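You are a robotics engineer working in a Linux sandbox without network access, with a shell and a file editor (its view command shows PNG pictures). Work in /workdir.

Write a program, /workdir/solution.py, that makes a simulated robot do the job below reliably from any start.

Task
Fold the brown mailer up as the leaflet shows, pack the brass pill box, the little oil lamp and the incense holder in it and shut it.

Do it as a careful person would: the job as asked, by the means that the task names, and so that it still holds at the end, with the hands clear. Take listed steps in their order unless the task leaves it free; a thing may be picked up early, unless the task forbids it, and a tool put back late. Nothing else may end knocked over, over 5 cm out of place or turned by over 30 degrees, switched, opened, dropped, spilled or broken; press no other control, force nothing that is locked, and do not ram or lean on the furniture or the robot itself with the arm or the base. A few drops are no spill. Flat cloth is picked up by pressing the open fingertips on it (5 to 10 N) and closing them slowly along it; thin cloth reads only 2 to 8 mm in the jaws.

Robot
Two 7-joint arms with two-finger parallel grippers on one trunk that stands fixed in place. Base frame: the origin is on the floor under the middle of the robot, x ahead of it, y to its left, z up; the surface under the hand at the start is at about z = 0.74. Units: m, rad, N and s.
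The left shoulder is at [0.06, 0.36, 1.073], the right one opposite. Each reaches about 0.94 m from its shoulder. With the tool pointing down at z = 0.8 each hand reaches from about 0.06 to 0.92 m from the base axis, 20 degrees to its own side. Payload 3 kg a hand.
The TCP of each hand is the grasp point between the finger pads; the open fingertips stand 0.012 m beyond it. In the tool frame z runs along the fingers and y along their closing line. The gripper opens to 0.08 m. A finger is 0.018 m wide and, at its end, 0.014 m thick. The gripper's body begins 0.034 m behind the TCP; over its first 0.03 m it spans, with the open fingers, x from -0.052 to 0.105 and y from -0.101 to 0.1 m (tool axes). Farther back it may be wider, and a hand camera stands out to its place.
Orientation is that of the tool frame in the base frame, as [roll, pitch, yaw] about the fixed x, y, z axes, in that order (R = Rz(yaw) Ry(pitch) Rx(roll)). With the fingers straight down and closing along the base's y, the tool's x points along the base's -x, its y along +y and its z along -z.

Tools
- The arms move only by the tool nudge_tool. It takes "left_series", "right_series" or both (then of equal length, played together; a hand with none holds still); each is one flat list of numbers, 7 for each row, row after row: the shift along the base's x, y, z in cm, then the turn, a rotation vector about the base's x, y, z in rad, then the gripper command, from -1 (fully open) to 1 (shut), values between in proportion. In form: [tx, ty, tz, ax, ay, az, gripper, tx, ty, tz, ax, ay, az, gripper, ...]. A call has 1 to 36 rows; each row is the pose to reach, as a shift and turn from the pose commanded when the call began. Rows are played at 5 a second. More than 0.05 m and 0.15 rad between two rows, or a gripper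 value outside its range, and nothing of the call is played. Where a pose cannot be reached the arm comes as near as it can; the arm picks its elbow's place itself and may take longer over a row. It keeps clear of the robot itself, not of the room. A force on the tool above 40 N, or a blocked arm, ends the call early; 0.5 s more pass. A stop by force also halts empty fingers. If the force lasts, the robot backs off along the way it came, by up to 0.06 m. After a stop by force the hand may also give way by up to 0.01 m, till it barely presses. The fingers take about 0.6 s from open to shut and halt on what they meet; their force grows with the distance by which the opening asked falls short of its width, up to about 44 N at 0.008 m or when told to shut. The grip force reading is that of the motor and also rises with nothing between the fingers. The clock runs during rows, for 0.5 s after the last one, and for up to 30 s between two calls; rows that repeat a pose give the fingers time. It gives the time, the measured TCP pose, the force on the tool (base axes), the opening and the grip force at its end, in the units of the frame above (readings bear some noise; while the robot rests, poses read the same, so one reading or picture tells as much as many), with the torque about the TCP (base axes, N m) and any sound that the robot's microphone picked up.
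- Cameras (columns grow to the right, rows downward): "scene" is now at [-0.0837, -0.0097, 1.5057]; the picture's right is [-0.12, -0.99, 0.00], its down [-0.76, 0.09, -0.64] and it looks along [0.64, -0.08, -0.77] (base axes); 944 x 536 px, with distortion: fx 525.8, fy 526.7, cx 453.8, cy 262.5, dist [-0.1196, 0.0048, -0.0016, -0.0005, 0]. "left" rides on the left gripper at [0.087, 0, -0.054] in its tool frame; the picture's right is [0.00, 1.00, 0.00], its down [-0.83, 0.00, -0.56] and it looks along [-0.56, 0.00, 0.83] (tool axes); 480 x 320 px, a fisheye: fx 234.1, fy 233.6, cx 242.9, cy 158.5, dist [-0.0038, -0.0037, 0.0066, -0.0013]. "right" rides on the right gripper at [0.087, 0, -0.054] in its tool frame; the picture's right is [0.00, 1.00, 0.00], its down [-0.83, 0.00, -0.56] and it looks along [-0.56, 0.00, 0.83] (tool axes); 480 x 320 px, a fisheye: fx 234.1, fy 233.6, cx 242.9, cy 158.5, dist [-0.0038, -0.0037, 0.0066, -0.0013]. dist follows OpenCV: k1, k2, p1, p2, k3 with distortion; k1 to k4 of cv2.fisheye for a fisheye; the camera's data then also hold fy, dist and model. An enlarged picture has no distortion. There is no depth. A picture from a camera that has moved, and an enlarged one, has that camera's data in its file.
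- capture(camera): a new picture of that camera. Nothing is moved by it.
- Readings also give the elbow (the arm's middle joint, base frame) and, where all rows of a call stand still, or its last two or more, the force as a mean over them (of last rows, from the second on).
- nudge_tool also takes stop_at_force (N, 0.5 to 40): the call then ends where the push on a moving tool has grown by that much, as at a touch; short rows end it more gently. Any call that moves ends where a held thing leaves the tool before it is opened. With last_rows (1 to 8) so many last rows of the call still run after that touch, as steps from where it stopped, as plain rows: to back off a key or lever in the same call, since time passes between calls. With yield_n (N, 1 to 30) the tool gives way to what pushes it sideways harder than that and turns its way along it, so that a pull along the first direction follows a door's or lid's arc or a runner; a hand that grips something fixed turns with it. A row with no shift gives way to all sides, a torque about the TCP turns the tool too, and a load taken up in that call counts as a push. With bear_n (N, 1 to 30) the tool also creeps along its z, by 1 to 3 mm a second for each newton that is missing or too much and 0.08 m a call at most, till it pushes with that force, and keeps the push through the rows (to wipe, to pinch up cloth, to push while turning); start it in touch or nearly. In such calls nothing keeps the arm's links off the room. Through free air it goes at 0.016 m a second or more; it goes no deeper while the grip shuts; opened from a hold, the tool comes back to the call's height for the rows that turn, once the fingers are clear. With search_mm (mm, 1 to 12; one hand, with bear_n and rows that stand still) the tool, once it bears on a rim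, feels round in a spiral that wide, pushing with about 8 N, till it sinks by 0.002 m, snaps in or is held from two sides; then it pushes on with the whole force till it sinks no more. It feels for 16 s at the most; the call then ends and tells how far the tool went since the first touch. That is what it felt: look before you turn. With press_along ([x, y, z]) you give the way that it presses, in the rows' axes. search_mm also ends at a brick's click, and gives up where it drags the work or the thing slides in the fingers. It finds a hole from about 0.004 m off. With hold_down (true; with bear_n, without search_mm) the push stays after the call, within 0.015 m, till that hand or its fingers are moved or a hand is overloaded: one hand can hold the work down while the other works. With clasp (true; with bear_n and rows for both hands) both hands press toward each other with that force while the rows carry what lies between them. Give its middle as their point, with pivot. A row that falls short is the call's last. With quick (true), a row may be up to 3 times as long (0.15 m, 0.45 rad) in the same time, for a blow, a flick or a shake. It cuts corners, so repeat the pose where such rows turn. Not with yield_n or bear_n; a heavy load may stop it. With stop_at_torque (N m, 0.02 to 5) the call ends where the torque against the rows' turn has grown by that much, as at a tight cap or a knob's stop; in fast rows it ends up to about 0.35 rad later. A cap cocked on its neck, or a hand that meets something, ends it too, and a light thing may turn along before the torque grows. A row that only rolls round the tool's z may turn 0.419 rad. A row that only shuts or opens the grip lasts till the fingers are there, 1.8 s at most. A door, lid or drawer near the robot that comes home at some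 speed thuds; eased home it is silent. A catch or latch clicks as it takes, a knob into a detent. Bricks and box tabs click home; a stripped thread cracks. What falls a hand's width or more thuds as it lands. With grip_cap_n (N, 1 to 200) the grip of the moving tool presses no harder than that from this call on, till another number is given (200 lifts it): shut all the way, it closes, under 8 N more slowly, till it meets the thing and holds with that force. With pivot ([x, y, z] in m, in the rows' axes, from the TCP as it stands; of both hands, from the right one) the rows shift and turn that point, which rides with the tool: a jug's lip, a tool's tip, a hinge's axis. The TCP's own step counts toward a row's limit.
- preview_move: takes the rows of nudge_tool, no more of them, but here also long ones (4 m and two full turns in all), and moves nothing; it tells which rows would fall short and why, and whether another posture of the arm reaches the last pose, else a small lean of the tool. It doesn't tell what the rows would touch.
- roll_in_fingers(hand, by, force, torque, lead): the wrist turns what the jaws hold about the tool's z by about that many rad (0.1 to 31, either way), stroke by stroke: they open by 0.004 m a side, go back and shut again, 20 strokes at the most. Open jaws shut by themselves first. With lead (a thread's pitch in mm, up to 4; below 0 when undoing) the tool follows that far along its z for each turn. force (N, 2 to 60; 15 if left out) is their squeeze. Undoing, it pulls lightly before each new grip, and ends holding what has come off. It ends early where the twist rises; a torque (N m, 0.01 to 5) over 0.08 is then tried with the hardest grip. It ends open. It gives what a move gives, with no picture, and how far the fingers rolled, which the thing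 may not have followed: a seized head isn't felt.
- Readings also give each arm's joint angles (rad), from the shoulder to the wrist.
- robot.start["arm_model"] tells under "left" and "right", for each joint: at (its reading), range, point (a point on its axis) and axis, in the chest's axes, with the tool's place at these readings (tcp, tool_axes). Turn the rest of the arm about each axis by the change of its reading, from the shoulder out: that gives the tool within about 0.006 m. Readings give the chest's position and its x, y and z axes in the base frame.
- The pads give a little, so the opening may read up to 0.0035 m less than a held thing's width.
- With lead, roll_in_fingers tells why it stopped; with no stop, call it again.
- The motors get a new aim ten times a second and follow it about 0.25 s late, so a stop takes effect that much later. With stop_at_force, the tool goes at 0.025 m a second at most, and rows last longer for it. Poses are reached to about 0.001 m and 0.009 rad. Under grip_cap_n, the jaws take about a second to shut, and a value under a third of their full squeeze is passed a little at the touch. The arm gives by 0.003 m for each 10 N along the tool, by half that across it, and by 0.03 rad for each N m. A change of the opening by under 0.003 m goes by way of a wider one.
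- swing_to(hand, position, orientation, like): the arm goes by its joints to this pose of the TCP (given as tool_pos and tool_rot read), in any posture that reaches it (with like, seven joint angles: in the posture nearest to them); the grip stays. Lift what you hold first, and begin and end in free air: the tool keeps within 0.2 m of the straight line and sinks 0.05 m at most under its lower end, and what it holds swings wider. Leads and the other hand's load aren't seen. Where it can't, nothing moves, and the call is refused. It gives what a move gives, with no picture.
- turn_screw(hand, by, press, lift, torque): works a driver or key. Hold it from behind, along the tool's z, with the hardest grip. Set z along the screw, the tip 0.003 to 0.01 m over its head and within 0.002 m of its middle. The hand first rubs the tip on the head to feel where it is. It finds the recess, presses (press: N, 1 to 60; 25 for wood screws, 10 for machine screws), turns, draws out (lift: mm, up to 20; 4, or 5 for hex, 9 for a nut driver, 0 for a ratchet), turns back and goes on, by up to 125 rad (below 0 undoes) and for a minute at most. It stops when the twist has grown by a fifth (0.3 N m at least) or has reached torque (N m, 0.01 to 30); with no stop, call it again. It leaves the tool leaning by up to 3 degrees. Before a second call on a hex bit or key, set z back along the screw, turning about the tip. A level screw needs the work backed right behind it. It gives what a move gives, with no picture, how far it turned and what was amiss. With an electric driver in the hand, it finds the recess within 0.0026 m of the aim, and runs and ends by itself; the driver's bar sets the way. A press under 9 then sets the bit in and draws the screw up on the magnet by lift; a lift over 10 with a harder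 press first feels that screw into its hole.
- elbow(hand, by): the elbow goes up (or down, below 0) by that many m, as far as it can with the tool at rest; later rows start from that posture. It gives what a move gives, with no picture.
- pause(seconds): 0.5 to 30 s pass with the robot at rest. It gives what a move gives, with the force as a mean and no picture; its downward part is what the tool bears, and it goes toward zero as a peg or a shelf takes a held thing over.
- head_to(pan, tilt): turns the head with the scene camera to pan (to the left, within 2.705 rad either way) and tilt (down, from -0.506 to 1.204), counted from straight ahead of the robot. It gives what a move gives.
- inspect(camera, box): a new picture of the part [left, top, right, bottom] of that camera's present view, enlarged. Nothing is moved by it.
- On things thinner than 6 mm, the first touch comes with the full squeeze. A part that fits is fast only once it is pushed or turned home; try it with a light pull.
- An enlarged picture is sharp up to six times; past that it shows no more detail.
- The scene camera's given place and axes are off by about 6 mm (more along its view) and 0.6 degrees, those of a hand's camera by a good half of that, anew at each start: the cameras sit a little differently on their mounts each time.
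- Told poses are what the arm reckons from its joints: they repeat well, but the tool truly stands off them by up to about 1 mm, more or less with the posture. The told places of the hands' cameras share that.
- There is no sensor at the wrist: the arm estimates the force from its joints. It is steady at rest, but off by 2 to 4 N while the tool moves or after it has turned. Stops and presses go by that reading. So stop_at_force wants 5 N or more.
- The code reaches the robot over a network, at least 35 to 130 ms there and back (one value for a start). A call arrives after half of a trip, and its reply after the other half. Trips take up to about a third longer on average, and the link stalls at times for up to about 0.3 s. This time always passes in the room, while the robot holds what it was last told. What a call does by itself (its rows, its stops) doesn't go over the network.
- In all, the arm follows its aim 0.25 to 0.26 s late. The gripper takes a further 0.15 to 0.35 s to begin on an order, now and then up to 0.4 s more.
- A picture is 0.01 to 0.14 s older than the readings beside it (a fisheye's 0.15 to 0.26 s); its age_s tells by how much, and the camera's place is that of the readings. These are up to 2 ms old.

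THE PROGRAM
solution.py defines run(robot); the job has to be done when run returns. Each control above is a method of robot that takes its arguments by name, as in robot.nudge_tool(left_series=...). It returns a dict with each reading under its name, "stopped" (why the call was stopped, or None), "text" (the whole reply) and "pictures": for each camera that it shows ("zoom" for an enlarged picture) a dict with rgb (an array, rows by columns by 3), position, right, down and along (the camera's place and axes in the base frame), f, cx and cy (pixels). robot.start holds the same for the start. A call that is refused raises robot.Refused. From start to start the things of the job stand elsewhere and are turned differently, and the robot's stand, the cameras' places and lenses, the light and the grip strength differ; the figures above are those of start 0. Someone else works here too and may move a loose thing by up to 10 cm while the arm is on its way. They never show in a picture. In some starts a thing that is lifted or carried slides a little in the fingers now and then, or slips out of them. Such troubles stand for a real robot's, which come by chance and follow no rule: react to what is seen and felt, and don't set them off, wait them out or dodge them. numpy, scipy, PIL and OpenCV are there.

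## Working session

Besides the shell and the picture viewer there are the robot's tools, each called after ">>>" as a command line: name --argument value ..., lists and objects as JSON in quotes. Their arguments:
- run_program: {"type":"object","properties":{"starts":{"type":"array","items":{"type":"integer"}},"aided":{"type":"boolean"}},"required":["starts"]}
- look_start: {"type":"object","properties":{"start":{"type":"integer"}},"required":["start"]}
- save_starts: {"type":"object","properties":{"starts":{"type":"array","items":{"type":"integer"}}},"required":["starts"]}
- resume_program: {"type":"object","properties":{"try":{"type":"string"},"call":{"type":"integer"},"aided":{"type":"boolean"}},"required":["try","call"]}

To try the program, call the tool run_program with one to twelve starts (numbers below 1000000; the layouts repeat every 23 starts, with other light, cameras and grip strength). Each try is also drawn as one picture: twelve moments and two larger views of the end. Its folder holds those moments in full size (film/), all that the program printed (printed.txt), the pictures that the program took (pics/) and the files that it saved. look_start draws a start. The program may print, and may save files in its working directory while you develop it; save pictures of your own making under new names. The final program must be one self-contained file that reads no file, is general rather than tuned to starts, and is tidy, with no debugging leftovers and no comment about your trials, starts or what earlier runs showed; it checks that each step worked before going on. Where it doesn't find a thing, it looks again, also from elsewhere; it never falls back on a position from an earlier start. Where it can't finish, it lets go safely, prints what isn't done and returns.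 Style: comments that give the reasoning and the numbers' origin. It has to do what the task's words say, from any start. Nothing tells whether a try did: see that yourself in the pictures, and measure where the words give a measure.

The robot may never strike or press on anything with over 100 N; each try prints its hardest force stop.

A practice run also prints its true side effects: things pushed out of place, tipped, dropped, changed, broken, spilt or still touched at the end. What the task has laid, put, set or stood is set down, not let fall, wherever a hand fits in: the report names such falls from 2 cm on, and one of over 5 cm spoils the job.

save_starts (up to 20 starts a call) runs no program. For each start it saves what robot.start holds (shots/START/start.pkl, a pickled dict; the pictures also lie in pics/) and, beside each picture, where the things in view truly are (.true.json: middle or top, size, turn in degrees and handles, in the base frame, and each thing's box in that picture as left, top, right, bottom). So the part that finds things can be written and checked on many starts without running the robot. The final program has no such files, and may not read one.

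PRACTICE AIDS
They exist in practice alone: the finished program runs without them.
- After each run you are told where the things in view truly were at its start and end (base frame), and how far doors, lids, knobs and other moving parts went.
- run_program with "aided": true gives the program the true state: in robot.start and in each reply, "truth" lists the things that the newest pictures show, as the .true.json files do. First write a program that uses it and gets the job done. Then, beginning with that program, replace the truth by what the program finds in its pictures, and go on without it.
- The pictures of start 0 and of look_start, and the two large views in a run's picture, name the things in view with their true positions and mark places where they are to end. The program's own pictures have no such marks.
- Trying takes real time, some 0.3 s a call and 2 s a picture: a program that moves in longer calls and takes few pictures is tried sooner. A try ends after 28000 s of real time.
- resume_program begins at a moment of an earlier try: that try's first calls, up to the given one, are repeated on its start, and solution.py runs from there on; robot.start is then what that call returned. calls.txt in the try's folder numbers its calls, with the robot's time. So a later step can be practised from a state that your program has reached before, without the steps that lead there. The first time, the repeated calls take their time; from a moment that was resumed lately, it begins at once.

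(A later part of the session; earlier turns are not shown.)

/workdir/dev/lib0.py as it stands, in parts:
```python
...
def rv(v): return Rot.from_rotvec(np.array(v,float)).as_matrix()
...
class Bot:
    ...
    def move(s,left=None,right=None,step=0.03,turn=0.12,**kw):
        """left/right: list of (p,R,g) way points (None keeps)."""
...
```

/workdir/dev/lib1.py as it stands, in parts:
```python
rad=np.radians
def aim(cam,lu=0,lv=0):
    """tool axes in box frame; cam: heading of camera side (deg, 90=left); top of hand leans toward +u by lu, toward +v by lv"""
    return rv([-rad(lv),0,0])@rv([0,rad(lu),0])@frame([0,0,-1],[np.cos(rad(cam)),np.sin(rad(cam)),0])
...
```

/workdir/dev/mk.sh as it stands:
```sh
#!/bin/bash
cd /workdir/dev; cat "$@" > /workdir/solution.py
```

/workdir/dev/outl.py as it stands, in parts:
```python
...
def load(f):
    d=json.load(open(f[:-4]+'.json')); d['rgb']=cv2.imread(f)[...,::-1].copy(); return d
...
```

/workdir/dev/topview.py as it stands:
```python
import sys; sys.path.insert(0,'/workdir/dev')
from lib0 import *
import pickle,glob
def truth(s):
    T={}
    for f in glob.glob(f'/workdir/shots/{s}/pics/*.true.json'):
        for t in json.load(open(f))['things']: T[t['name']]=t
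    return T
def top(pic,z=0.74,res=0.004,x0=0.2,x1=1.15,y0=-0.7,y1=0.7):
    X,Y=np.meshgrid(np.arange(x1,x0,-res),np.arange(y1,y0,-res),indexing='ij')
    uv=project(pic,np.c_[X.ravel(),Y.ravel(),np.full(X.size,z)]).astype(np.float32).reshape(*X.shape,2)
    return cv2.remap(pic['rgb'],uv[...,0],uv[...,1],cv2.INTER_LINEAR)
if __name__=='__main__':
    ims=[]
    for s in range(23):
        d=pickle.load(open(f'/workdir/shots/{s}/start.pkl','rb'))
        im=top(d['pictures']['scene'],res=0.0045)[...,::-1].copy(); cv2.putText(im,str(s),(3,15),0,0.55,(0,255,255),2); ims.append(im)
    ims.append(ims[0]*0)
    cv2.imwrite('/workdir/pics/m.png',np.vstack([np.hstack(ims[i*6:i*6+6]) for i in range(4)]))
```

View /workdir/pics/m2.png

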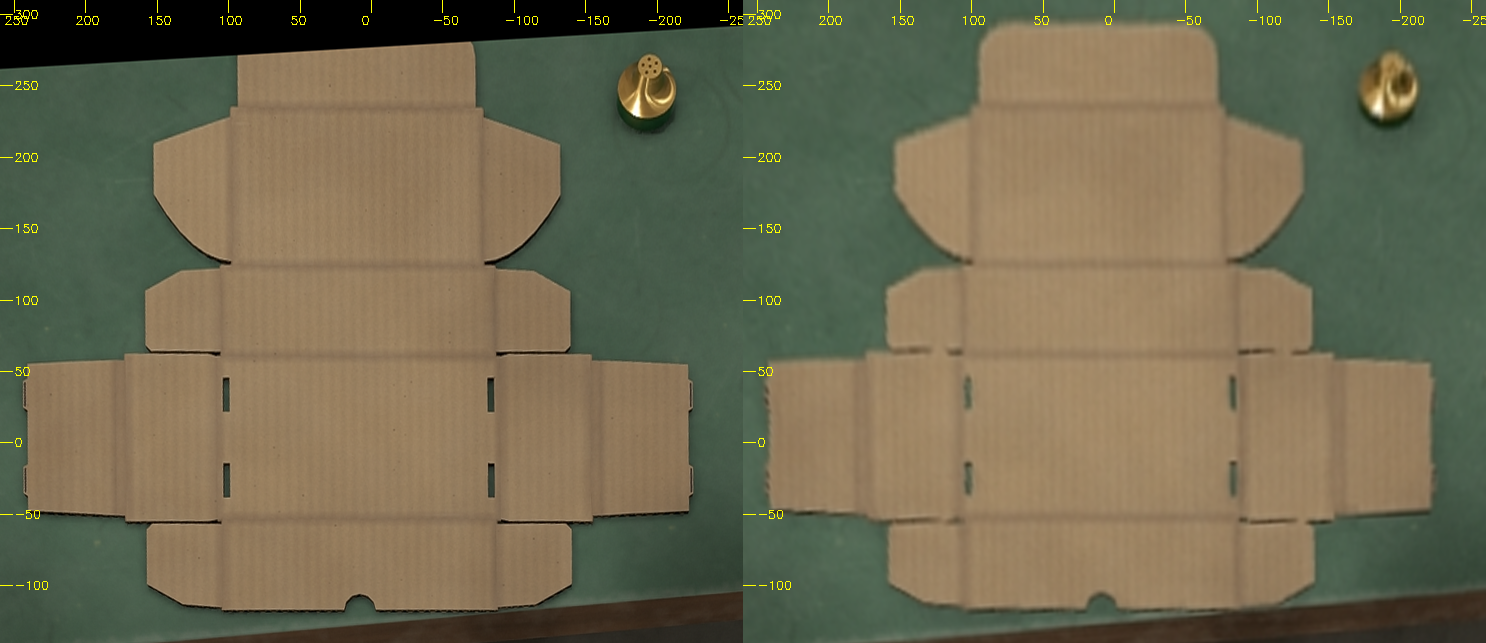

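View /workdir/pics/m.png

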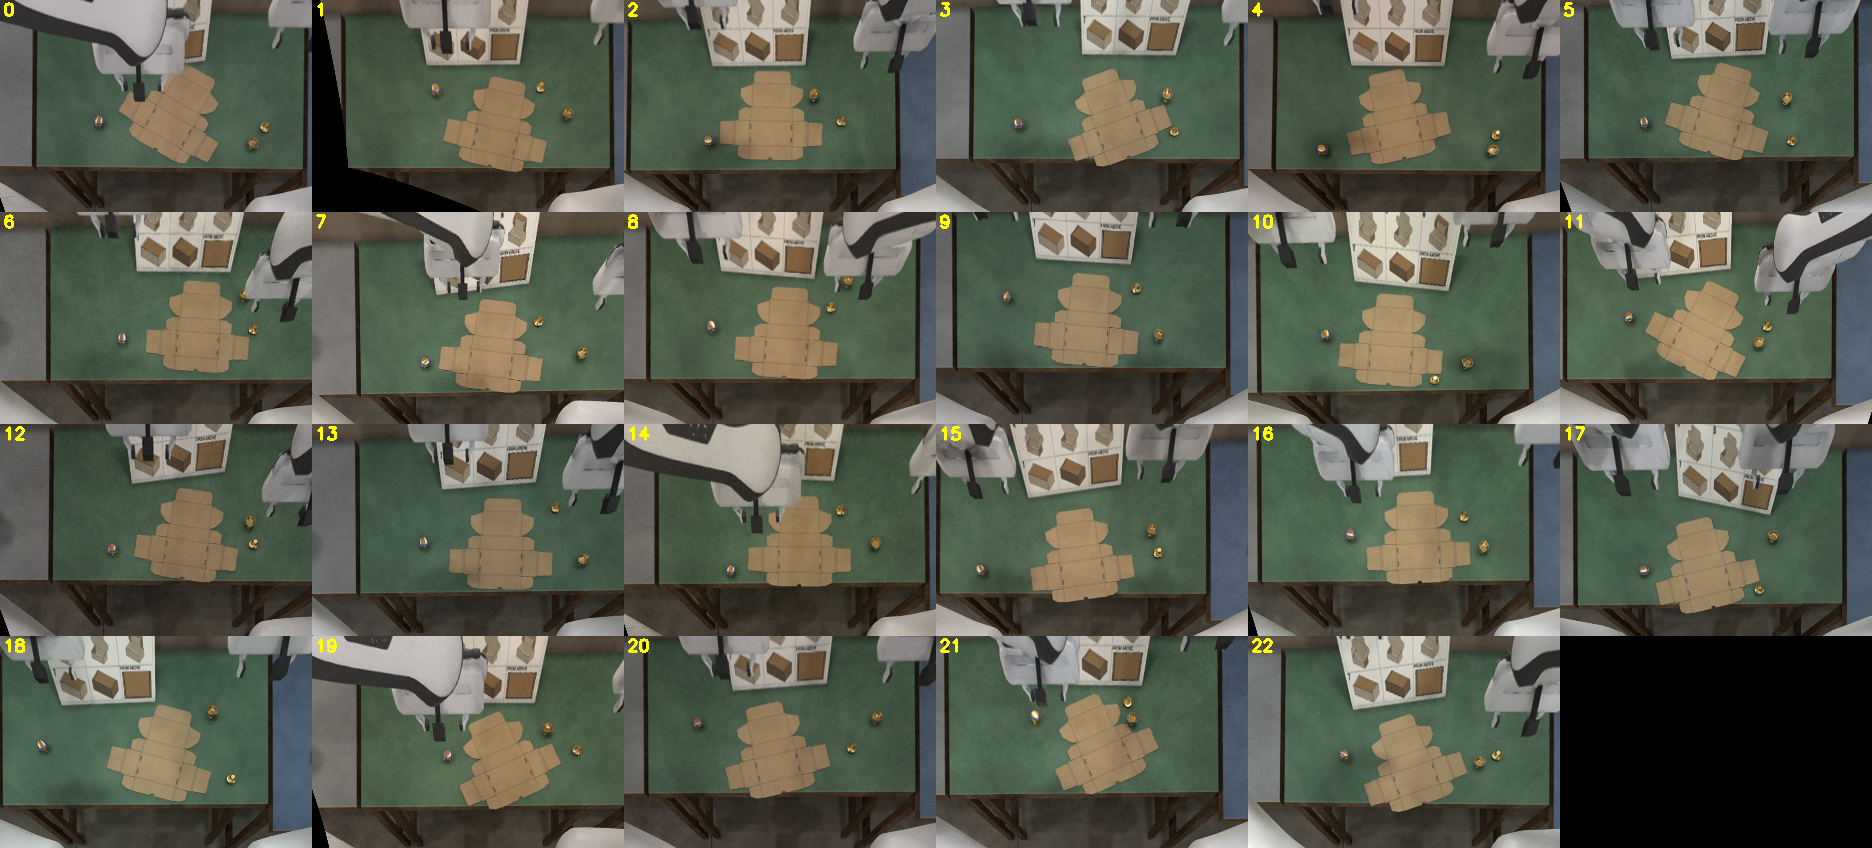

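```bash
cd /workdir/dev
cat > e9.py <<'EOF'
import re
def run(robot):
    b=Bot(robot)
    b.move(left=[([0.45,0.45,1.05],aim(90),-1)],right=[([0.45,-0.25,0.98],aim(-135),1)])
    def pv(h,path):
        rows=[]
        for p,R in path: rows+=[*((np.array(p)-b.p[h])*100),*Rot.from_matrix(R@b.R[h].T).as_rotvec(),1]
        r=robot.preview_move(**{h+'_series':[float(v) for v in rows]}); t=r['text']
        if not r.get(h+' hand would fall short'): return 'ok'
        m=re.search(r'([\d.]+) m',t)
        return ('B' if 'body' in t else 'A' if 'other arm' in t else 'J')+('*' if 'another posture' in t and 'no other' not in t else '')
    for cam,lu,lv in ((-90,-20,-30),(-90,-30,-30),(-90,-40,-30),(-90,-30,0),(180,-20,0),(180,-30,0),(180,-40,0),(180,-30,-15),(0,-30,0),(-135,-30,-30)):
        R=aim(cam,lu,lv)
        print(cam,lu,lv,[' '.join(pv('right',[([0.42,y,0.85],R),([x,y,0.74],R)]) for y in (-0.1,-0.03,0.05,0.12)) for x in (0.31,0.35,0.4)])
    for tilt in (60,75,90):
        R=rv([rad(tilt),0,0])@aim(90)
        print('peg',tilt,[' '.join(pv('right',[([0.6,-0.2,0.95],R),([x,-0.11,z],R)]) for z in (0.8,0.88)) for x in (0.45,0.55,0.65,0.75)])
    R=aim(-90,-40,-30); pv('right',[([0.31,-0.1,0.74],R)]); print(robot.preview_move(right_series=[*map(float,(np.array([0.31,-0.1,0.74])-b.p['right'])*100),*map(float,Rot.from_matrix(R@b.R['right'].T).as_rotvec()),1])['text'][-600:])
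    print([np.round(r,2).tolist() for r in robot.start['arm_model']['right']['range']])
EOF
./mk.sh lib0.py lib1.py e9.py
```

```text
(no output)
```

>>> run_program --starts '[9]' --aided true

```text
start 9: the program ran to its end; ended at 25 s after 147 calls; force stops 0; side effects: none; picture: runs/022_start9/film.png
truly, at the start (base frame, m): brown mailer middle [0.574, 0.016, 0.741], turned -95.0 degrees; brass pill box middle [0.748, 0.362, 0.751], turned 105.0 degrees; brown mailer inside top [0.578, 0.016, 0.743], turned -95.0 degrees; little oil lamp middle [0.58, -0.299, 0.75], turned 128.0 degrees; incense holder middle [0.791, -0.204, 0.751], turned 92.0 degrees; brown mailer right inner wall middle [0.557, -0.182, 0.741], turned to 0.0 degrees (shut 90.0, open 0.0); brown mailer left inner wall middle [0.592, 0.215, 0.741], turned to 0.0 degrees (shut 90.0, open 0.0); brown mailer right wall top middle [0.56, -0.148, 0.741], turned to 0.0 degrees (shut 90.0, open 0.0); brown mailer left wall top middle [0.589, 0.181, 0.741], turned to 0.0 degrees (shut 90.0, open 0.0); brown mailer right back ear middle [0.65, -0.111, 0.741], turned to 0.0 degrees (shut 90.0, open 0.0); brown mailer right outer wall middle [0.563, -0.113, 0.741], turned to -0.0 degrees (shut 90.0, open 0.0); brown mailer left outer wall middle [0.586, 0.146, 0.741], turned to -0.0 degrees (shut 90.0, open 0.0); brown mailer left back ear middle [0.671, 0.128, 0.741], turned to 0.0 degrees (shut 90.0, open 0.0); brown mailer right lid wing middle [0.739, -0.109, 0.741], turned to 0.0 degrees (shut 90.0, open 0.0); brown mailer left front ear middle [0.498, 0.143, 0.741], turned to -0.0 degrees (shut 90.0, open 0.0); brown mailer right front ear middle [0.477, -0.096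, 0.741], turned to -0.0 degrees (shut 90.0, open 0.0)
truly, at the end (base frame, m): brown mailer middle [0.574, 0.016, 0.741], turned -95.0 degrees; brass pill box middle [0.748, 0.362, 0.751], turned 105.0 degrees; brown mailer inside top [0.578, 0.016, 0.743], turned -95.0 degrees; little oil lamp middle [0.58, -0.299, 0.75], turned 128.0 degrees; incense holder middle [0.791, -0.204, 0.751], turned 92.0 degrees; brown mailer right inner wall middle [0.557, -0.182, 0.741], turned to 0.0 degrees (shut 90.0, open 0.0); brown mailer right wall top middle [0.56, -0.148, 0.741], turned to 0.0 degrees (shut 90.0, open 0.0); brown mailer right front ear middle [0.477, -0.096, 0.741], turned to -0.0 degrees (shut 90.0, open 0.0); brown mailer right outer wall middle [0.563, -0.113, 0.741], turned to -0.0 degrees (shut 90.0, open 0.0); brown mailer right back ear middle [0.65, -0.111, 0.741], turned to 0.0 degrees (shut 90.0, open 0.0); brown mailer front wall middle [0.487, 0.024, 0.741], turned to 0.0 degrees (shut 90.0, open 0.0); brown mailer right lid wing middle [0.739, -0.109, 0.741], turned to 0.0 degrees (shut 90.0, open 0.0); brown mailer back wall middle [0.662, 0.009, 0.741], turned to -0.0 degrees (shut 90.0, open 0.0); brown mailer left inner wall middle [0.592, 0.215, 0.741], turned to 0.0 degrees (shut 90.0, open 0.0); brown mailer left wall top middle [0.589, 0.181, 0.741], turned to 0.0 degrees (shut 90.0, open 0.0); brown mailer left front ear middle [0.498, 0.143, 0.741], turned to -0.0 degrees (shut 90.0, open 0.0)
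truly, parts that move: brown mailer right inner wall turns from 90 (shut) to 0 (open) degrees: 0 at the start, 0 to 0 on the way, 0 at the end; brown mailer left inner wall turns from 90 (shut) to 0 (open) degrees: 0 at the start, 0 to 0 on the way, 0 at the end; brown mailer right wall top turns from 90 (shut) to 0 (open) degrees: 0 at the start, 0 to 0 on the way, 0 at the end; brown mailer left wall top turns from 90 (shut) to 0 (open) degrees: 0 at the start, 0 to 0 on the way, 0 at the end; brown mailer right back ear turns from 90 (shut) to 0 (open) degrees: 0 at the start, 0 to 0 on the way, 0 at the end; brown mailer right outer wall turns from 90 (shut) to 0 (open) degrees: -0 at the start, -0 to -0 on the way, -0 at the end; brown mailer left outer wall turns from 90 (shut) to 0 (open) degrees: -0 at the start, -0 to -0 on the way, -0 at the end; brown mailer left back ear turns from 90 (shut) to 0 (open) degrees: 0 at the start, 0 to 0 on the way, 0 at the end
-90 -20 -30 ['ok ok ok ok', 'ok ok ok ok', 'ok ok ok ok']
-90 -30 -30 ['J ok ok ok', 'J ok ok ok', 'ok ok ok ok']
-90 -40 -30 ['ok ok ok ok', 'J ok ok ok', 'J ok ok ok']
-90 -30 0 ['ok ok ok ok', 'ok ok ok ok', 'ok ok ok ok']
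180 -20 0 ['ok ok ok ok', 'ok ok ok ok', 'ok ok ok ok']
180 -30 0 ['ok ok ok ok', 'ok ok ok ok', 'ok ok ok ok']
180 -40 0 ['ok ok ok ok', 'ok ok ok ok', 'ok ok ok ok']
180 -30 -15 ['ok ok ok ok', 'ok ok ok ok', 'ok ok ok ok']
0 -30 0 ['ok ok ok ok', 'ok ok ok ok', 'ok ok ok ok']
-135 -30 -30 ['J ok ok ok', 'J ok ok ok', 'ok ok ok ok']
peg 60 ['ok ok', 'ok ok', 'ok ok', 'ok ok']
peg 75 ['ok ok', 'ok ok', 'ok ok', 'ok ok']
peg 90 ['ok ok', 'ok ok', 'ok ok', 'ok ok']
every row is in reach
[[-2.86, 2.86], [-1.73, 1.73], [-2.86, 2.86], [0.1, 3.04], [-2.86, 2.86], [-0.58, 3.12], [-3.65, 2.08]]
```

```bash
cd /workdir/dev; cat > clear.py <<'EOF'
import sys; sys.path.insert(0,'/workdir/dev')
exec(open('/workdir/dev/lib0.py').read()); exec(open('/workdir/dev/lib1.py').read())
from matplotlib.path import Path
def parts(w):
    h=w/2; P={}
    for s,n in ((1,'+'),(-1,'-')):
        P['tip'+n]=((-.009,.009),sorted((s*h,s*(h+.0135))),(-.006,.012))
        P['shank'+n]=((-.009,.009),sorted((s*(h+.003),s*(h+.02))),(-.015,-.006))
        P['shank2'+n]=((-.01,.01),sorted((s*(h+.003),s*(h+.026))),(-.034,-.015))
    P['body']=((-.02,.02),(-.101,.101),(-.11,-.034)); P['block']=((-.053,-.02),(-.025,.025),(-.084,-.045))
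    P['cam']=((.075,.114),(-.022,.022),(-.09,-.049)); P['brk']=((.02,.08),(-.015,.015),(-.11,-.07))
    P['wrist']=((-.045,.045),(-.045,.045),(-.2,-.11))
    return {k:np.array(v) for k,v in P.items()}
def surf(b,d=0.005):
    ax=[np.linspace(lo,hi,max(2,int((hi-lo)/d)+1)) for lo,hi in b]; G=np.stack(np.meshgrid(*ax,indexing='ij'),-1)
    m=np.zeros(G.shape[:3],bool); m[[0,-1]]=m[:,[0,-1]]=m[:,:,[0,-1]]=True; return G[m]
def sd(P,b):
    q=np.abs(P-b.mean(1))-(b[:,1]-b[:,0])/2
    return np.linalg.norm(np.maximum(q,0),axis=1)+np.minimum(q.max(1),0)
def fill(poly,d=0.003):
    poly=np.array(poly); lo,hi=poly.min(0),poly.max(0)
    G=np.stack(np.meshgrid(np.arange(lo[0],hi[0],d),np.arange(lo[1],hi[1],d)),-1).reshape(-1,2); G=G[Path(poly).contains_points(G)]
    E=[a+(b-a)*t for a,b in zip(poly,np.roll(poly,-1,0)) for t in np.linspace(0,1,max(2,int(np.linalg.norm(b-a)/d)))]
    G=np.r_[G,E]; return np.c_[G,np.full(len(G),.0015)]
def rect(u0,u1,v0,v1): return [(u0,v0),(u1,v0),(u1,v1),(u0,v1)]
PAN={'floor':(None,None,None,fill(rect(-.0565,.0565,-.098,.098))),
 'fw':('floor',(-.0565,0),(0,1),fill(rect(-.1195,-.0565,-.095,.095))),
 'bw':('floor',(.0565,0),(0,-1),fill(rect(.0565,.1192,-.095,.095))),
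 'lid':('bw',(.1192,0),(0,-1),fill(rect(.1192,.229,-.088,.088))),
 'tf':('lid',(.229,0),(0,-1),fill([(.229,-.083),(.272,-.083),(.288,-.067),(.288,.067),(.272,.083),(.229,.083)]))}
for s,n in ((1,'l'),(-1,'r')):
    M=lambda p:[(u,s*v) for u,v in p]
    for k,e,w in ((-1,'fe','fw'),(1,'be','bw')):
        PAN[n+e]=(w,(0,s*.095),(s,0),fill(M([(k*.06,.095),(k*.06,.148),(k*.102,.148),(k*.116,.125),(k*.117,.095)])))
    PAN[n+'ow']=('floor',(0,s*.0983),(s,0),fill(M(rect(-.058,.058,.0983,.1614))))
    PAN[n+'wt']=(n+'ow',(0,s*.1614),(s,0),fill(M(rect(-.055,.055,.1614,.1681))))
    PAN[n+'iw']=(n+'wt',(0,s*.1681),(s,0),fill(M([(-.0545,.1681),(.0545,.1681),(.052,.231),(-.052,.231)])))
    PAN[n+'w']=('lid',(0,s*.088),(s,0),fill(M([(.122,.088),(.125,.101),(.135,.116),(.15,.13),(.17,.142),(.205,.142),(.224,.088)])))
def blank(**a):
    T={}; out={}
    for n,(par,piv,ax,pts) in PAN.items():
        if par is None: R,t=np.eye(3),np.zeros(3)
        else:
            Q=rv(np.array([*ax,0])*rad(a.get(n,0))); c=np.array([*piv,.0015]); R0,t0=T[par]; R,t=R0@Q,t0+R0@(c-Q@c)
        T[n]=(R,t); out[n]=pts@R.T+t
    return out
def check(hand,B=None,other=None,lim=0.012,skip=()):
    p,R,w=hand; res=[]
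    for k,b in parts(w).items():
        if k.startswith(skip) and skip: continue
        S=surf(b)@R.T+p; res.append((S[:,2].min(),k,'table'))
        for n,P in (B or {}).items(): res.append((sd((P-p)@R,b).min()-.0015,k,n))
        if other:
            for k2,b2 in parts(other[2]).items(): res.append((sd((S-other[0])@other[1],b2).min(),k,'o.'+k2))
    return ' '.join('%s/%s=%.0f'%(k,n,d*1000) for d,k,n in sorted(res) if d<lim)
EOF
python3 -c "import matplotlib" 2>&1 | tail -1
python3 - <<'EOF'
import json,glob
z=set()
for f in glob.glob('/workdir/shots/*/pics/000_scene.true.json'):
    for t in json.load(open(f))['things']:
        if t['name']=='brown mailer': z.add(tuple(t['foot_top_z']))
print(z)
EOF
```

```text
ModuleNotFoundError: No module named 'matplotlib'
{(0.74, 0.743)}
```

```bash
cd /workdir/dev; sed -i '/from matplotlib/d; s/G=G\[Path(poly).contains_points(G)\]/G=G[[cv2.pointPolygonTest(poly.astype(np.float32),(float(x),float(y)),False)>0 for x,y in G]]/' clear.py
cat > a_core.py <<'EOF'
"""Fold a roll-end mailer from its flat blank, pack three brass things in it and shut it."""
import cv2
import numpy as np
from scipy.optimize import least_squares
from scipy.spatial.transform import Rotation

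LEFT, RIGHT = 1, -1                      # a side is the sign of y (or v) on that side
HAND = {LEFT: "left", RIGHT: "right"}
UP = np.array([0.0, 0.0, 1.0])
TABLE = 0.74                             # height of the table top
OPEN, SHUT = 0.08, 0.0                   # gripper openings
TIP = 0.012                              # the fingertips stand this far beyond the TCP
FINGER_WIDTH, FINGER_THICK = 0.018, 0.0135


class Failed(Exception):
    """A step did not work and cannot be repeated."""


def turn(axis, degrees):
    """Rotation matrix about axis 'u', 'v' or 'z' (the first, second, third axis)."""
    return Rotation.from_rotvec(np.eye(3)["uvz".index(axis)] * np.radians(degrees)).as_matrix()


def upright(heading):
    """Tool axes with the fingers straight down and the hand camera toward this heading."""
    return turn("z", heading) @ np.diag([1.0, -1.0, -1.0])


def aim(side, heading, back=0, out=0):
    """Tool axes for the hand of this side. The heading of its camera counts from straight ahead
    (0) over the hand's own side (90) to the robot (180); the wrist leans by back degrees away
    from the robot and by out degrees to its own side."""
    return turn("u", -side * out) @ turn("v", back) @ upright(side * heading)


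def tip_corners(R, width):
    """The outer corners of both fingertips, from the TCP."""
    half = width / 2 + FINGER_THICK
    return np.array([[x * FINGER_WIDTH / 2, y * half, TIP] for x in (-1, 1) for y in (-1, 1)]) @ R.T


def standing(R, width, u, v, z):
    """TCP at which the lowest edge of the fingertips is at (u, v, z)."""
    corners = tip_corners(R, width)
    lowest = corners[corners[:, 2] < corners[:, 2].min() + 1e-4].mean(0)
    return np.array([u, v, z]) - lowest


class Frame:
    """A frame that lies on the table: u runs away from the robot, v to its left."""

    def __init__(self, x=0.0, y=0.0, yaw=0.0):
        self.x, self.y, self.yaw = float(x), float(y), float(yaw)
        self.origin, self.axes = np.array([x, y, TABLE]), turn("z", yaw)

    def to_base(self, points):
        return self.origin + np.asarray(points, float) @ self.axes.T

    def from_base(self, points):
        return (np.asarray(points, float) - self.origin) @ self.axes


STAY = (None, None, None)                # a way point is (TCP, tool axes, opening); None keeps


class Arms:
    """Plays way points as rows of nudge_tool and keeps track of what was commanded."""

    def __init__(self, robot):
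        self.robot, self.reading = robot, robot.start
        self.goal = {}
        self.pressing = set()            # sides whose hand bears on the work
        for side in HAND:
            self.resync(side, self.width(side))

    def position(self, side):
        return np.array(self.reading[HAND[side] + "_tool_pos"])

    def axes(self, side):
        return Rotation.from_euler("xyz", self.reading[HAND[side] + "_tool_rot"]).as_matrix()

    def width(self, side):
        return self.reading[HAND[side] + "_gripper_width"]

    def force(self, side):
        name = HAND[side]
        return np.array(self.reading.get(name + "_mean force", self.reading[name + "_contact_force"]))

    def resync(self, side, width):
        self.goal[side] = (self.position(side), self.axes(side), width)

    @staticmethod
    def split(side, R):
        """Tool axes as a lean (rotation vector) and a heading. The heading is unwrapped so that
        turning from one to another never passes the stop of the last joint."""
        axis = np.cross(-UP, R[:, 2])
        lean = axis / max(np.linalg.norm(axis), 1e-9) * np.arccos(np.clip(-R[2, 2], -1, 1))
        x = Rotation.from_rotvec(-lean).apply(R[:, 0])
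        return lean, side * ((side * np.degrees(np.arctan2(x[1], x[0])) + 60) % 360 - 60)

    def rows(self, paths, step):
        """Cut the way points of one or both hands into equally many short rows."""
        now = {side: self.goal[side] for side in paths}
        rows = {side: [] for side in paths}
        for i in range(max(map(len, paths.values()))):
            legs, count = {}, 1
            for side, path in paths.items():
                point = path[min(i, len(path) - 1)]
                end = tuple(old if new is None else new for old, new in zip(now[side], point))
                a, b = ((p, *self.split(side, R), w) for p, R, w in (now[side], end))
                angle = np.linalg.norm(b[1] - a[1]) + np.radians(abs(b[2] - a[2]))
                # nudge_tool allows 0.15 rad a row
                count = max(count, int(np.ceil(max(np.linalg.norm(b[0] - a[0]) / step, angle / 0.14))))
                legs[side], now[side] = (a, b), end
            for side, (a, b) in legs.items():
                for t in np.arange(1, count + 1) / count:
                    p, lean, heading, w = (x + t * (y - x) for x, y in zip(a, b))
                    rows[side].append((p, Rotation.from_rotvec(lean).as_matrix() @ upright(heading), w))
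        return rows

    def play(self, paths, step=0.035, **options):
        """Move along {side: way points} in the base frame. Returns why it stopped, or None."""
        # A hand that gets no rows slowly lets its push fade, so one that presses always gets some.
        paths = {**{side: [STAY] for side in self.pressing}, **paths}
        rows = self.rows(paths, step)
        for first in range(0, len(next(iter(rows.values()))), 36):
            series = {}
            for side, all_rows in rows.items():
                p0, R0, _ = self.goal[side]
                series[HAND[side] + "_series"] = [
                    float(number) for p, R, w in all_rows[first:first + 36]
                    for number in (*(p - p0) * 100, *Rotation.from_matrix(R @ R0.T).as_rotvec(),
                                   np.clip(1 - 2 * w / OPEN, -1, 1))]
            self.reading = self.robot.nudge_tool(**series, **options)
            short = "out of reach" in self.reading["text"]
            for side, all_rows in rows.items():
                self.goal[side] = all_rows[first:first + 36][-1]
                if short or self.reading["stopped"]:
                    self.resync(side, self.goal[side][2])
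            if short or self.reading["stopped"]:
                return self.reading["stopped"] or "a pose is out of reach"
        return None
EOF
cat > c_fold.py <<'EOF'


# The blank, measured in pictures and by touch. Box frame: origin on the table under the middle
# of the floor, u from the front wall to the lid, v to the left.
CARD = 0.003
HALF_DEPTH, HALF_WIDTH, WALL = 0.0565, 0.0983, 0.063
EAR_HINGE, EAR_EDGE = 0.095, 0.148
PANEL_SIDE, PANEL_EDGE = 0.058, 0.231
OVERFOLD = 136         # a crease springs back by two fifths of its fold and binds near 140 degrees
SETTING_ROWS = 36      # a crease takes its set in some 7 s
CLEAR = 0.13           # height of a hand that passes over the walls


class Job(Senses):
    def go(self, paths, **options):
        """Move along {side: way points} in the box frame."""
        box = self.box
        why = self.play({side: [(None if p is None else box.to_base(p), None if R is None else box.axes @ R, w)
                                for p, R, w in path] for side, path in paths.items()}, **options)
        if why and "stop_at_force" not in options:
            raise Failed(why)
        return why

    def at(self, side):
        """Commanded TCP in the box frame."""
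        return self.box.from_base(self.goal[side][0])

    def over(self, side, p, R, width, height=CLEAR):
        """Way points that lift a hand, take it over p and turn it there."""
        here = self.at(side)
        return [(np.array([*here[:2], max(here[2], height)]), None, None), (np.array([*p[:2], height]), R, width)]

    def press(self, side, u, v, R, width, depth, height=CLEAR):
        """Hold the card down with the fingertips; the arm's give turns depth into some 3 N per mm."""
        p = standing(R, width, u, v, CARD)
        self.go({side: self.over(side, p, R, width, height) + [(p + 0.004 * UP, R, width), STAY]})
        self.go({side: [(p - depth * UP, R, width), STAY]}, step=0.002)
        self.pressing.add(side)

    def let_go(self, side, lift=0.02, width=None):
        self.pressing.discard(side)
        self.go({side: [(self.at(side), None, width), (self.at(side) + lift * UP, None, None)]}, step=0.01)

    def align(self, target):
        """Slide the flat blank to the target frame. A shut hand in each of two opposite corners
        between an ear and a side panel holds it in every direction without any friction."""
        front = RIGHT if self.box.yaw > 0 else LEFT     # this front corner is well on the table
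        axes = {side: aim(side, 180) for side in HAND}

        def corner(side, gap, z):
            sign = -1 if side == front else 1
            return np.array([sign * (PANEL_SIDE + FINGER_WIDTH / 2 + gap),
                             side * (EAR_EDGE + FINGER_THICK + gap), TIP + z])
        self.go({s: self.over(s, corner(s, 0.02, 0), axes[s], SHUT) + [(corner(s, 0.02, 0.005), None, None), STAY]
                 for s in HAND})
        self.go({s: [(corner(s, 0.02, 0.0003), None, None), STAY, (corner(s, 0.0005, 0.0003), None, None)]
                 for s in HAND}, step=0.005)
        start, paths = self.box, {s: [] for s in HAND}
        for t in np.linspace(0, 1, 11)[1:]:
            frame = Frame(*(a + t * (b - a) for a, b in ((start.x, target.x), (start.y, target.y), (start.yaw, target.yaw))))
            for s in HAND:
                paths[s].append((start.from_base(frame.to_base(corner(s, 0.0005, 0.0003))), turn("z", frame.yaw - start.yaw) @ axes[s], None))
        self.go({s: paths[s] + [STAY] for s in HAND}, step=0.01)
        self.box = target
        self.log('caged')
        self.go({s: [(corner(s, 0.005, 0.002), None, None), (corner(s, 0.005, 0.03), None, None)] for s in HAND}, step=0.01)

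    def fold_front_wall(self):
        """The wall's edge overhangs the table. The right hand comes up under it, leaning so that
        the edge rests on the fingers' slope, and carries it over while the left holds the floor."""
        holder, width = aim(LEFT, 0, back=18), 0.06

        def pusher(angle):
            R = aim(RIGHT, 180, back=-35)
            along = np.array([-np.cos(np.radians(angle)), 0, np.sin(np.radians(angle))])
            outward = np.cross([0, -1, 0], -along) * -1
            edge = np.array([-HALF_DEPTH, 0, CARD / 2]) + WALL * along + CARD / 2 * outward
            # Up to 55 degrees the edge lies 12 mm up the fingers; then their tips push the wall's face.
            inward = R[:, 2] if angle < 55 else -along
            return edge + 0.012 * inward - R @ [-FINGER_WIDTH / 2, 0, TIP], R, width
        self.go({RIGHT: self.over(RIGHT, [-0.16, -0.2], aim(RIGHT, 180, back=-35), width)})
        self.press(LEFT, 0.02, 0, holder, width, 0.005)
        self.log('hold')
        p, R, _ = pusher(0)
        self.go({RIGHT: [(p + [-0.03, 0, 0.1], R, width), (p + [-0.03, 0, -0.022], R, width), (p + [0, 0, -0.022], R, width)]})
        self.log('under')
        for a0, a1 in ((0, 20), (20, 50), (50, 100)):
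            self.go({RIGHT: [pusher(a) for a in np.arange(a0, a1 + 1, 5)]}, step=0.006)
            self.log('a%d' % a1)
        self.go({RIGHT: [pusher(a) for a in np.arange(100, OVERFOLD + 1, 4)] + [STAY] * SETTING_ROWS}, step=0.006)
        self.log('over'); self.snap()
        self.go({RIGHT: [pusher(a) for a in np.arange(OVERFOLD, 60, -8)]})
        self.log('rest')
EOF
cat > b_truth.py <<'EOF'


class Senses(Arms):
    def __init__(self, robot):
        super().__init__(robot)
        self.truth = {}; self.fresh = []
        self.note()

    def note(self, r=None):
        T = (r or self.reading).get('truth') or []
        self.fresh = [t['name'].replace('brown mailer ', '') for t in T]
        for n, t in zip(self.fresh, T): self.truth[n] = t

    def true_box(self):
        self.note(); m = self.truth['brown mailer']
        return Frame(*m['centre'][:2], m['yaw'] + 90)

    def log(self, tag):
        self.note(); m = self.truth['brown mailer']; np.set_printoptions(precision=0, suppress=True, linewidth=200)
        ab = lambda n: ''.join(w[0] for w in n.split()) if n != 'lid' else n
        hs = ' '.join('%s=%.0f' % (ab(n), self.truth[n]['now']) for n in sorted(self.fresh) if abs(self.truth[n].get('now', 0)) > 1.5)
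        f = lambda v: ','.join('%.0f' % x for x in v)
        arms = ' '.join('%s e%s F%s w%.0f' % (HAND[s][0], f((self.position(s) - self.goal[s][0]) @ self.box.axes * 1000), f(self.force(s) @ self.box.axes), self.width(s) * 1000) for s in HAND)
        print(tag, '|', arms, '| box', f(self.box.from_base(m['centre']) * 1000), 'y%.0f t%.0f' % (m['yaw'] + 90 - self.box.yaw, m['tilt']), hs)

    def snap(self, p=(0, 0, 0.04), half=80):
        pic = self.robot.start['pictures'].get('scene') or self.robot.capture(camera='scene')['pictures']['scene']
        c = (self.box.to_base(p) - pic['position']) @ np.array([pic['right'], pic['down'], pic['along']]).T
        u, v = pic['f'] * c[0] / c[2] + pic['cx'], pic['f'] * c[1] / c[2] + pic['cy']; w = half * 944 / 536
        self.robot.inspect(camera='scene', box=[int(u - w), int(v - half), int(u + w), int(min(535, v + half))])
EOF
cat > z_run.py <<'EOF'


def run(robot):
    j = Job(robot); j.box = j.true_box()
    j.align(Frame(0.447 + 0.1195 - 0.02, 0, 0)); j.log('aligned')
    j.fold_front_wall()
EOF
./mk.sh a_core.py b_truth.py c_fold.py z_run.py
python3 - <<'EOF'
import sys; sys.path.insert(0,'/workdir/dev')
from topview import *
for s in range(23):
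    d=pickle.load(open(f'/workdir/shots/{s}/start.pkl','rb')); pic=d['pictures']['scene']
    im=top(pic,res=0.002,x0=0.2,x1=0.7,y0=-0.45,y1=0.45).astype(float); g=(im[...,1]>im[...,0]*1.15)
    xs=[0.7-0.002*np.nonzero(g[:,c])[0].max() for c in range(0,450,5) if g[:,c].any()]
    T=truth(s); m=T['brown mailer']; print(s,round(float(np.percentile(xs,40)),3),m['centre'][:2],m['yaw']+90,T.get('leaflet',{}).get('centre',[0])[0],end=' | ')
EOF
```

```text
0 0.402 [0.576, -0.053] -30.0 0 | 1 0.402 [0.517, -0.133] -13.0 0 | 2 0.394 [0.559, 0.051] -2.0 0 | 3 0.442 [0.561, -0.122] 20.0 0 | 4 0.392 [0.561, 0.033] 13.0 0 | 5 0.446 [0.578, 0.006] -17.0 0 | 6 0.4 [0.553, -0.176] -4.0 0 | 7 0.343 [0.472, -0.102] -8.0 0 | 8 0.408 [0.518, -0.027] -4.0 0 | 9 0.456 [0.574, 0.016] -5.0 0 | 10 0.352 [0.489, 0.057] -5.0 0 | 11 0.406 [0.549, 0.103] -27.0 0 | 12 0.452 [0.57, -0.115] -8.0 0 | 13 0.398 [0.525, -0.145] -3.0 0 | 14 0.44 [0.55, -0.095] -1.0 0 | 15 0.394 [0.488, 0.048] 8.0 0 | 16 0.448 [0.555, -0.063] 3.0 0 | 17 0.346 [0.445, 0.047] 13.0 0 | 18 0.396 [0.55, -0.016] -15.0 0 | 19 0.39 [0.536, -0.188] 24.0 0 | 20 0.452 [0.559, 0.008] 13.0 0 | 21 0.448 [0.596, -0.064] 24.0 0 | 22 0.4 [0.506, -0.051] 19.0 0.942 | 
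```

>>> run_program --starts '[9]' --aided true

```text
start 9: the program ran to its end; ended at 50 s after 15 calls; force stops 0; side effects: mailer is still touched; picture: runs/023_start9/film.png
truly, at the start (base frame, m): brown mailer middle [0.574, 0.016, 0.741], turned -95.0 degrees; brass pill box middle [0.748, 0.362, 0.751], turned 105.0 degrees; brown mailer inside top [0.578, 0.016, 0.743], turned -95.0 degrees; little oil lamp middle [0.58, -0.299, 0.75], turned 128.0 degrees; incense holder middle [0.791, -0.204, 0.751], turned 92.0 degrees; brown mailer right inner wall middle [0.557, -0.182, 0.741], turned to 0.0 degrees (shut 90.0, open 0.0); brown mailer left inner wall middle [0.592, 0.215, 0.741], turned to 0.0 degrees (shut 90.0, open 0.0); brown mailer right wall top middle [0.56, -0.148, 0.741], turned to 0.0 degrees (shut 90.0, open 0.0); brown mailer left wall top middle [0.589, 0.181, 0.741], turned to 0.0 degrees (shut 90.0, open 0.0); brown mailer right back ear middle [0.65, -0.111, 0.741], turned to 0.0 degrees (shut 90.0, open 0.0); brown mailer right outer wall middle [0.563, -0.113, 0.741], turned to -0.0 degrees (shut 90.0, open 0.0); brown mailer left outer wall middle [0.586, 0.146, 0.741], turned to -0.0 degrees (shut 90.0, open 0.0); brown mailer left back ear middle [0.671, 0.128, 0.741], turned to 0.0 degrees (shut 90.0, open 0.0); brown mailer right lid wing middle [0.739, -0.109, 0.741], turned to 0.0 degrees (shut 90.0, open 0.0); brown mailer left front ear middle [0.498, 0.143, 0.741], turned to -0.0 degrees (shut 90.0, open 0.0); brown mailer right front ear middle [0.477, -0.096, 0.741], turned to -0.0 degrees (shut 90.0, open 0.0)
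truly, at the end (base frame, m): brown mailer middle [0.554, -0.001, 0.741], turned -91.0 degrees; brass pill box middle [0.748, 0.362, 0.751], turned 105.0 degrees; brown mailer inside top [0.558, -0.001, 0.743], turned -91.0 degrees; little oil lamp middle [0.58, -0.299, 0.75], turned 128.0 degrees; incense holder middle [0.791, -0.204, 0.751], turned 92.0 degrees; brown mailer front wall middle [0.49, 0.0, 0.772], turned to 74.9 degrees (shut 90.0, open 0.0); brown mailer back wall middle [0.642, -0.002, 0.741], turned to 0.0 degrees (shut 90.0, open 0.0); brown mailer right front ear middle [0.488, -0.12, 0.771], turned to 0.0 degrees (shut 90.0, open 0.0); brown mailer left front ear middle [0.492, 0.12, 0.771], turned to 0.1 degrees (shut 90.0, open 0.0); brown mailer left outer wall middle [0.556, 0.129, 0.742], turned to 0.2 degrees (shut 90.0, open 0.0); brown mailer right outer wall middle [0.552, -0.131, 0.742], turned to 0.2 degrees (shut 90.0, open 0.0); brown mailer left back ear middle [0.643, 0.118, 0.742], turned to 0.0 degrees (shut 90.0, open 0.0); brown mailer right back ear middle [0.639, -0.122, 0.742], turned to 0.1 degrees (shut 90.0, open 0.0); brown mailer lid middle [0.729, -0.004, 0.742], turned to -0.0 degrees (shut 90.0, open 0.0); brown mailer left wall top middle [0.557, 0.164, 0.742], turned to -0.0 degrees (shut 90.0, open 0.0); brown mailer right wall top middle [0.552, -0.166, 0.742], turned to 0.0 degrees (shut 90.0, open 0.0)
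truly, parts that move: brown mailer right inner wall turns from 90 (shut) to 0 (open) degrees: 0 at the start, 0 to 0 on the way, -0 at the end; brown mailer left inner wall turns from 90 (shut) to 0 (open) degrees: 0 at the start, 0 to 0 on the way, -0 at the end; brown mailer right wall top turns from 90 (shut) to 0 (open) degrees: 0 at the start, 0 to 0 on the way, 0 at the end; brown mailer left wall top turns from 90 (shut) to 0 (open) degrees: 0 at the start, 0 to 0 on the way, -0 at the end; brown mailer right back ear turns from 90 (shut) to 0 (open) degrees: 0 at the start, 0 to 0.1 on the way, 0.1 at the end; brown mailer right outer wall turns from 90 (shut) to 0 (open) degrees: -0 at the start, -0 to 0.2 on the way, 0.2 at the end; brown mailer left outer wall turns from 90 (shut) to 0 (open) degrees: -0 at the start, -0 to 0.3 on the way, 0.2 at the end; brown mailer left back ear turns from 90 (shut) to 0 (open) degrees: 0 at the start, 0 to 0 on the way, 0 at the end
caged | l e-0,0,0 F-0,-1,-0 w0 r e1,-0,0 F1,-1,0 w0 | box 5,0,2 y-1 t0 
aligned | l e-0,0,0 F-2,-3,-2 w0 r e0,0,-0 F-1,0,-2 w0 | box 5,0,1 y-1 t0 
hold | l e-0,0,5 F-8,2,17 w60 r e0,0,0 F-2,-1,-1 w60 | box 5,-1,1 y-1 t0 
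under | l e0,0,5 F-7,2,17 w60 r e0,1,0 F-2,-1,-0 w60 | box 6,-1,1 y-1 t0 
a20 | l e1,-1,5 F-4,2,15 w60 r e-1,-0,-1 F-4,-2,-4 w60 | box 7,-1,2 y-1 t0 fw=12
a50 | l e3,-0,5 F1,0,14 w60 r e-1,0,-0 F-5,-2,-2 w60 | box 9,-1,1 y-1 t0 fw=43
a100 | l e3,-0,5 F1,-0,13 w60 r e-1,0,1 F-4,-2,1 w60 | box 9,-1,1 y-1 t0 fw=90
over | l e3,-0,5 F0,-1,13 w60 r e-0,0,2 F-3,-1,4 w60 | box 9,-1,1 y-1 t0 fw=128
rest | l e2,-0,5 F-0,-1,12 w60 r e0,-0,-0 F0,-2,-2 w60 | box 8,-1,1 y-1 t0 fw=75
```

```bash
cd /workdir/dev
python3 - <<'EOF'
s=open('c_fold.py').read()
s=s.replace("OVERFOLD = 136 ","OVERFOLD = 144 ")
s=s.replace("outward = np.cross([0, -1, 0], -along) * -1","outward = np.array([-along[2], 0, along[0]])")
s=s.replace("""        self.log('caged')
""","""        self.log('caged')
        for k in range(1,7):
            self.go({s: [(corner(s, 0.0005, 0.0003)+[(1 if s==front else -1)*0.0015*k,0,0], None, None), STAY, STAY] for s in HAND}); self.log('sq%d'%k)
            if abs(self.force(1)[0]-self.force(-1)[0])>7: break
""")
s+='''
        self.pressing.clear()
        self.go({s: [(self.at(s) + [0 if s == LEFT else -0.02, 0, 0.02], None, None)] for s in HAND})

    def pinch_front_wall(self, side, v):
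        """Take the front wall between the fingers; this stands it upright and draws the blank in line."""
        R, p = aim(side, 90), np.array([-HALF_DEPTH, v, 0.05])
        self.go({side: self.over(side, p - [0.008, 0, 0], R, 0.06) + [(p - [0.008, 0, 0], R, 0.06), STAY]})
        self.go({side: [(p, R, 0.015), STAY, (p, R, SHUT), STAY, STAY, STAY]})
        self.log('pinched')
        return p, R

    def fold_back_wall(self):
        """The left hand tips the blank up by its front wall, so that the right hand can reach
        under the lid's wing from the side and, as a level peg, carry lid and back wall over."""
        R_peg, reach = aim(RIGHT, 270, out=80), 0.132

        def peg(angle, v=-0.114):
            along = np.array([np.cos(np.radians(angle)), 0, np.sin(np.radians(angle))])
            outward = np.array([along[2], 0, -along[0]])
            half = abs(outward[0]) * FINGER_THICK + abs(outward[2]) * FINGER_WIDTH / 2
            tips = np.array([HALF_DEPTH, v, CARD / 2]) + reach * along + (half + CARD / 2) * outward
            return tips - TIP * R_peg[:, 2], R_peg, SHUT
        self.go({RIGHT: self.over(RIGHT, [0.0, -0.3], aim(RIGHT, 180), SHUT, 0.16) + [(peg(30, -0.2)[0] + 0.1 * UP, R_peg, SHUT)]})
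        p, R = self.pinch_front_wall(LEFT, 0.03)
        hinge = np.array([-HALF_DEPTH, 0, 0])

        def tipped(angle):
            return hinge + turn("v", -angle) @ (p - hinge), turn("v", -angle) @ R, SHUT
        self.go({LEFT: [tipped(a) for a in range(5, 46, 5)] + [STAY] * 3}); self.log('tipped'); self.snap()
        self.go({RIGHT: [peg(30, -0.2), peg(30), STAY]}); self.log('peg')
        self.go({LEFT: [tipped(a) for a in range(40, 19, -5)] + [STAY]}); self.log('rests')
        self.go({LEFT: [(None, None, 0.05), STAY, STAY]}); self.log('let go'); self.snap()
        self.press(LEFT, -0.012, 0, aim(LEFT, 180, back=-10), 0.06, 0.005); self.log('held'); self.snap()
        self.go({RIGHT: [peg(a) for a in range(35, 101, 5)] + [STAY] * 20}); self.log('100'); self.snap()
        self.go({RIGHT: [peg(a) for a in range(95, 44, -5)]}); self.log('back')
        self.let_go(LEFT)
        self.press(LEFT, 0, 0.18, aim(LEFT, 90, out=18), 0.065, 0.006); self.log('held')
        self.go({RIGHT: [peg(a) for a in range(50, 101, 5)]}); self.log('100')
        self.go({RIGHT: [peg(a) for a in range(104, 149, 4)] + [STAY] * SETTING_ROWS}); self.log('over'); self.snap()
        self.go({RIGHT: [peg(a) for a in range(140, 64, -5)] + [peg(65, -0.2)]}); self.log('rest')
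'''
open('c_fold.py','w').write(s)
s=open('z_run.py').read()+"    j.fold_back_wall()\n"; open('z_run.py','w').write(s)
EOF
./mk.sh a_core.py b_truth.py c_fold.py z_run.py
```

```text
(no output)
```

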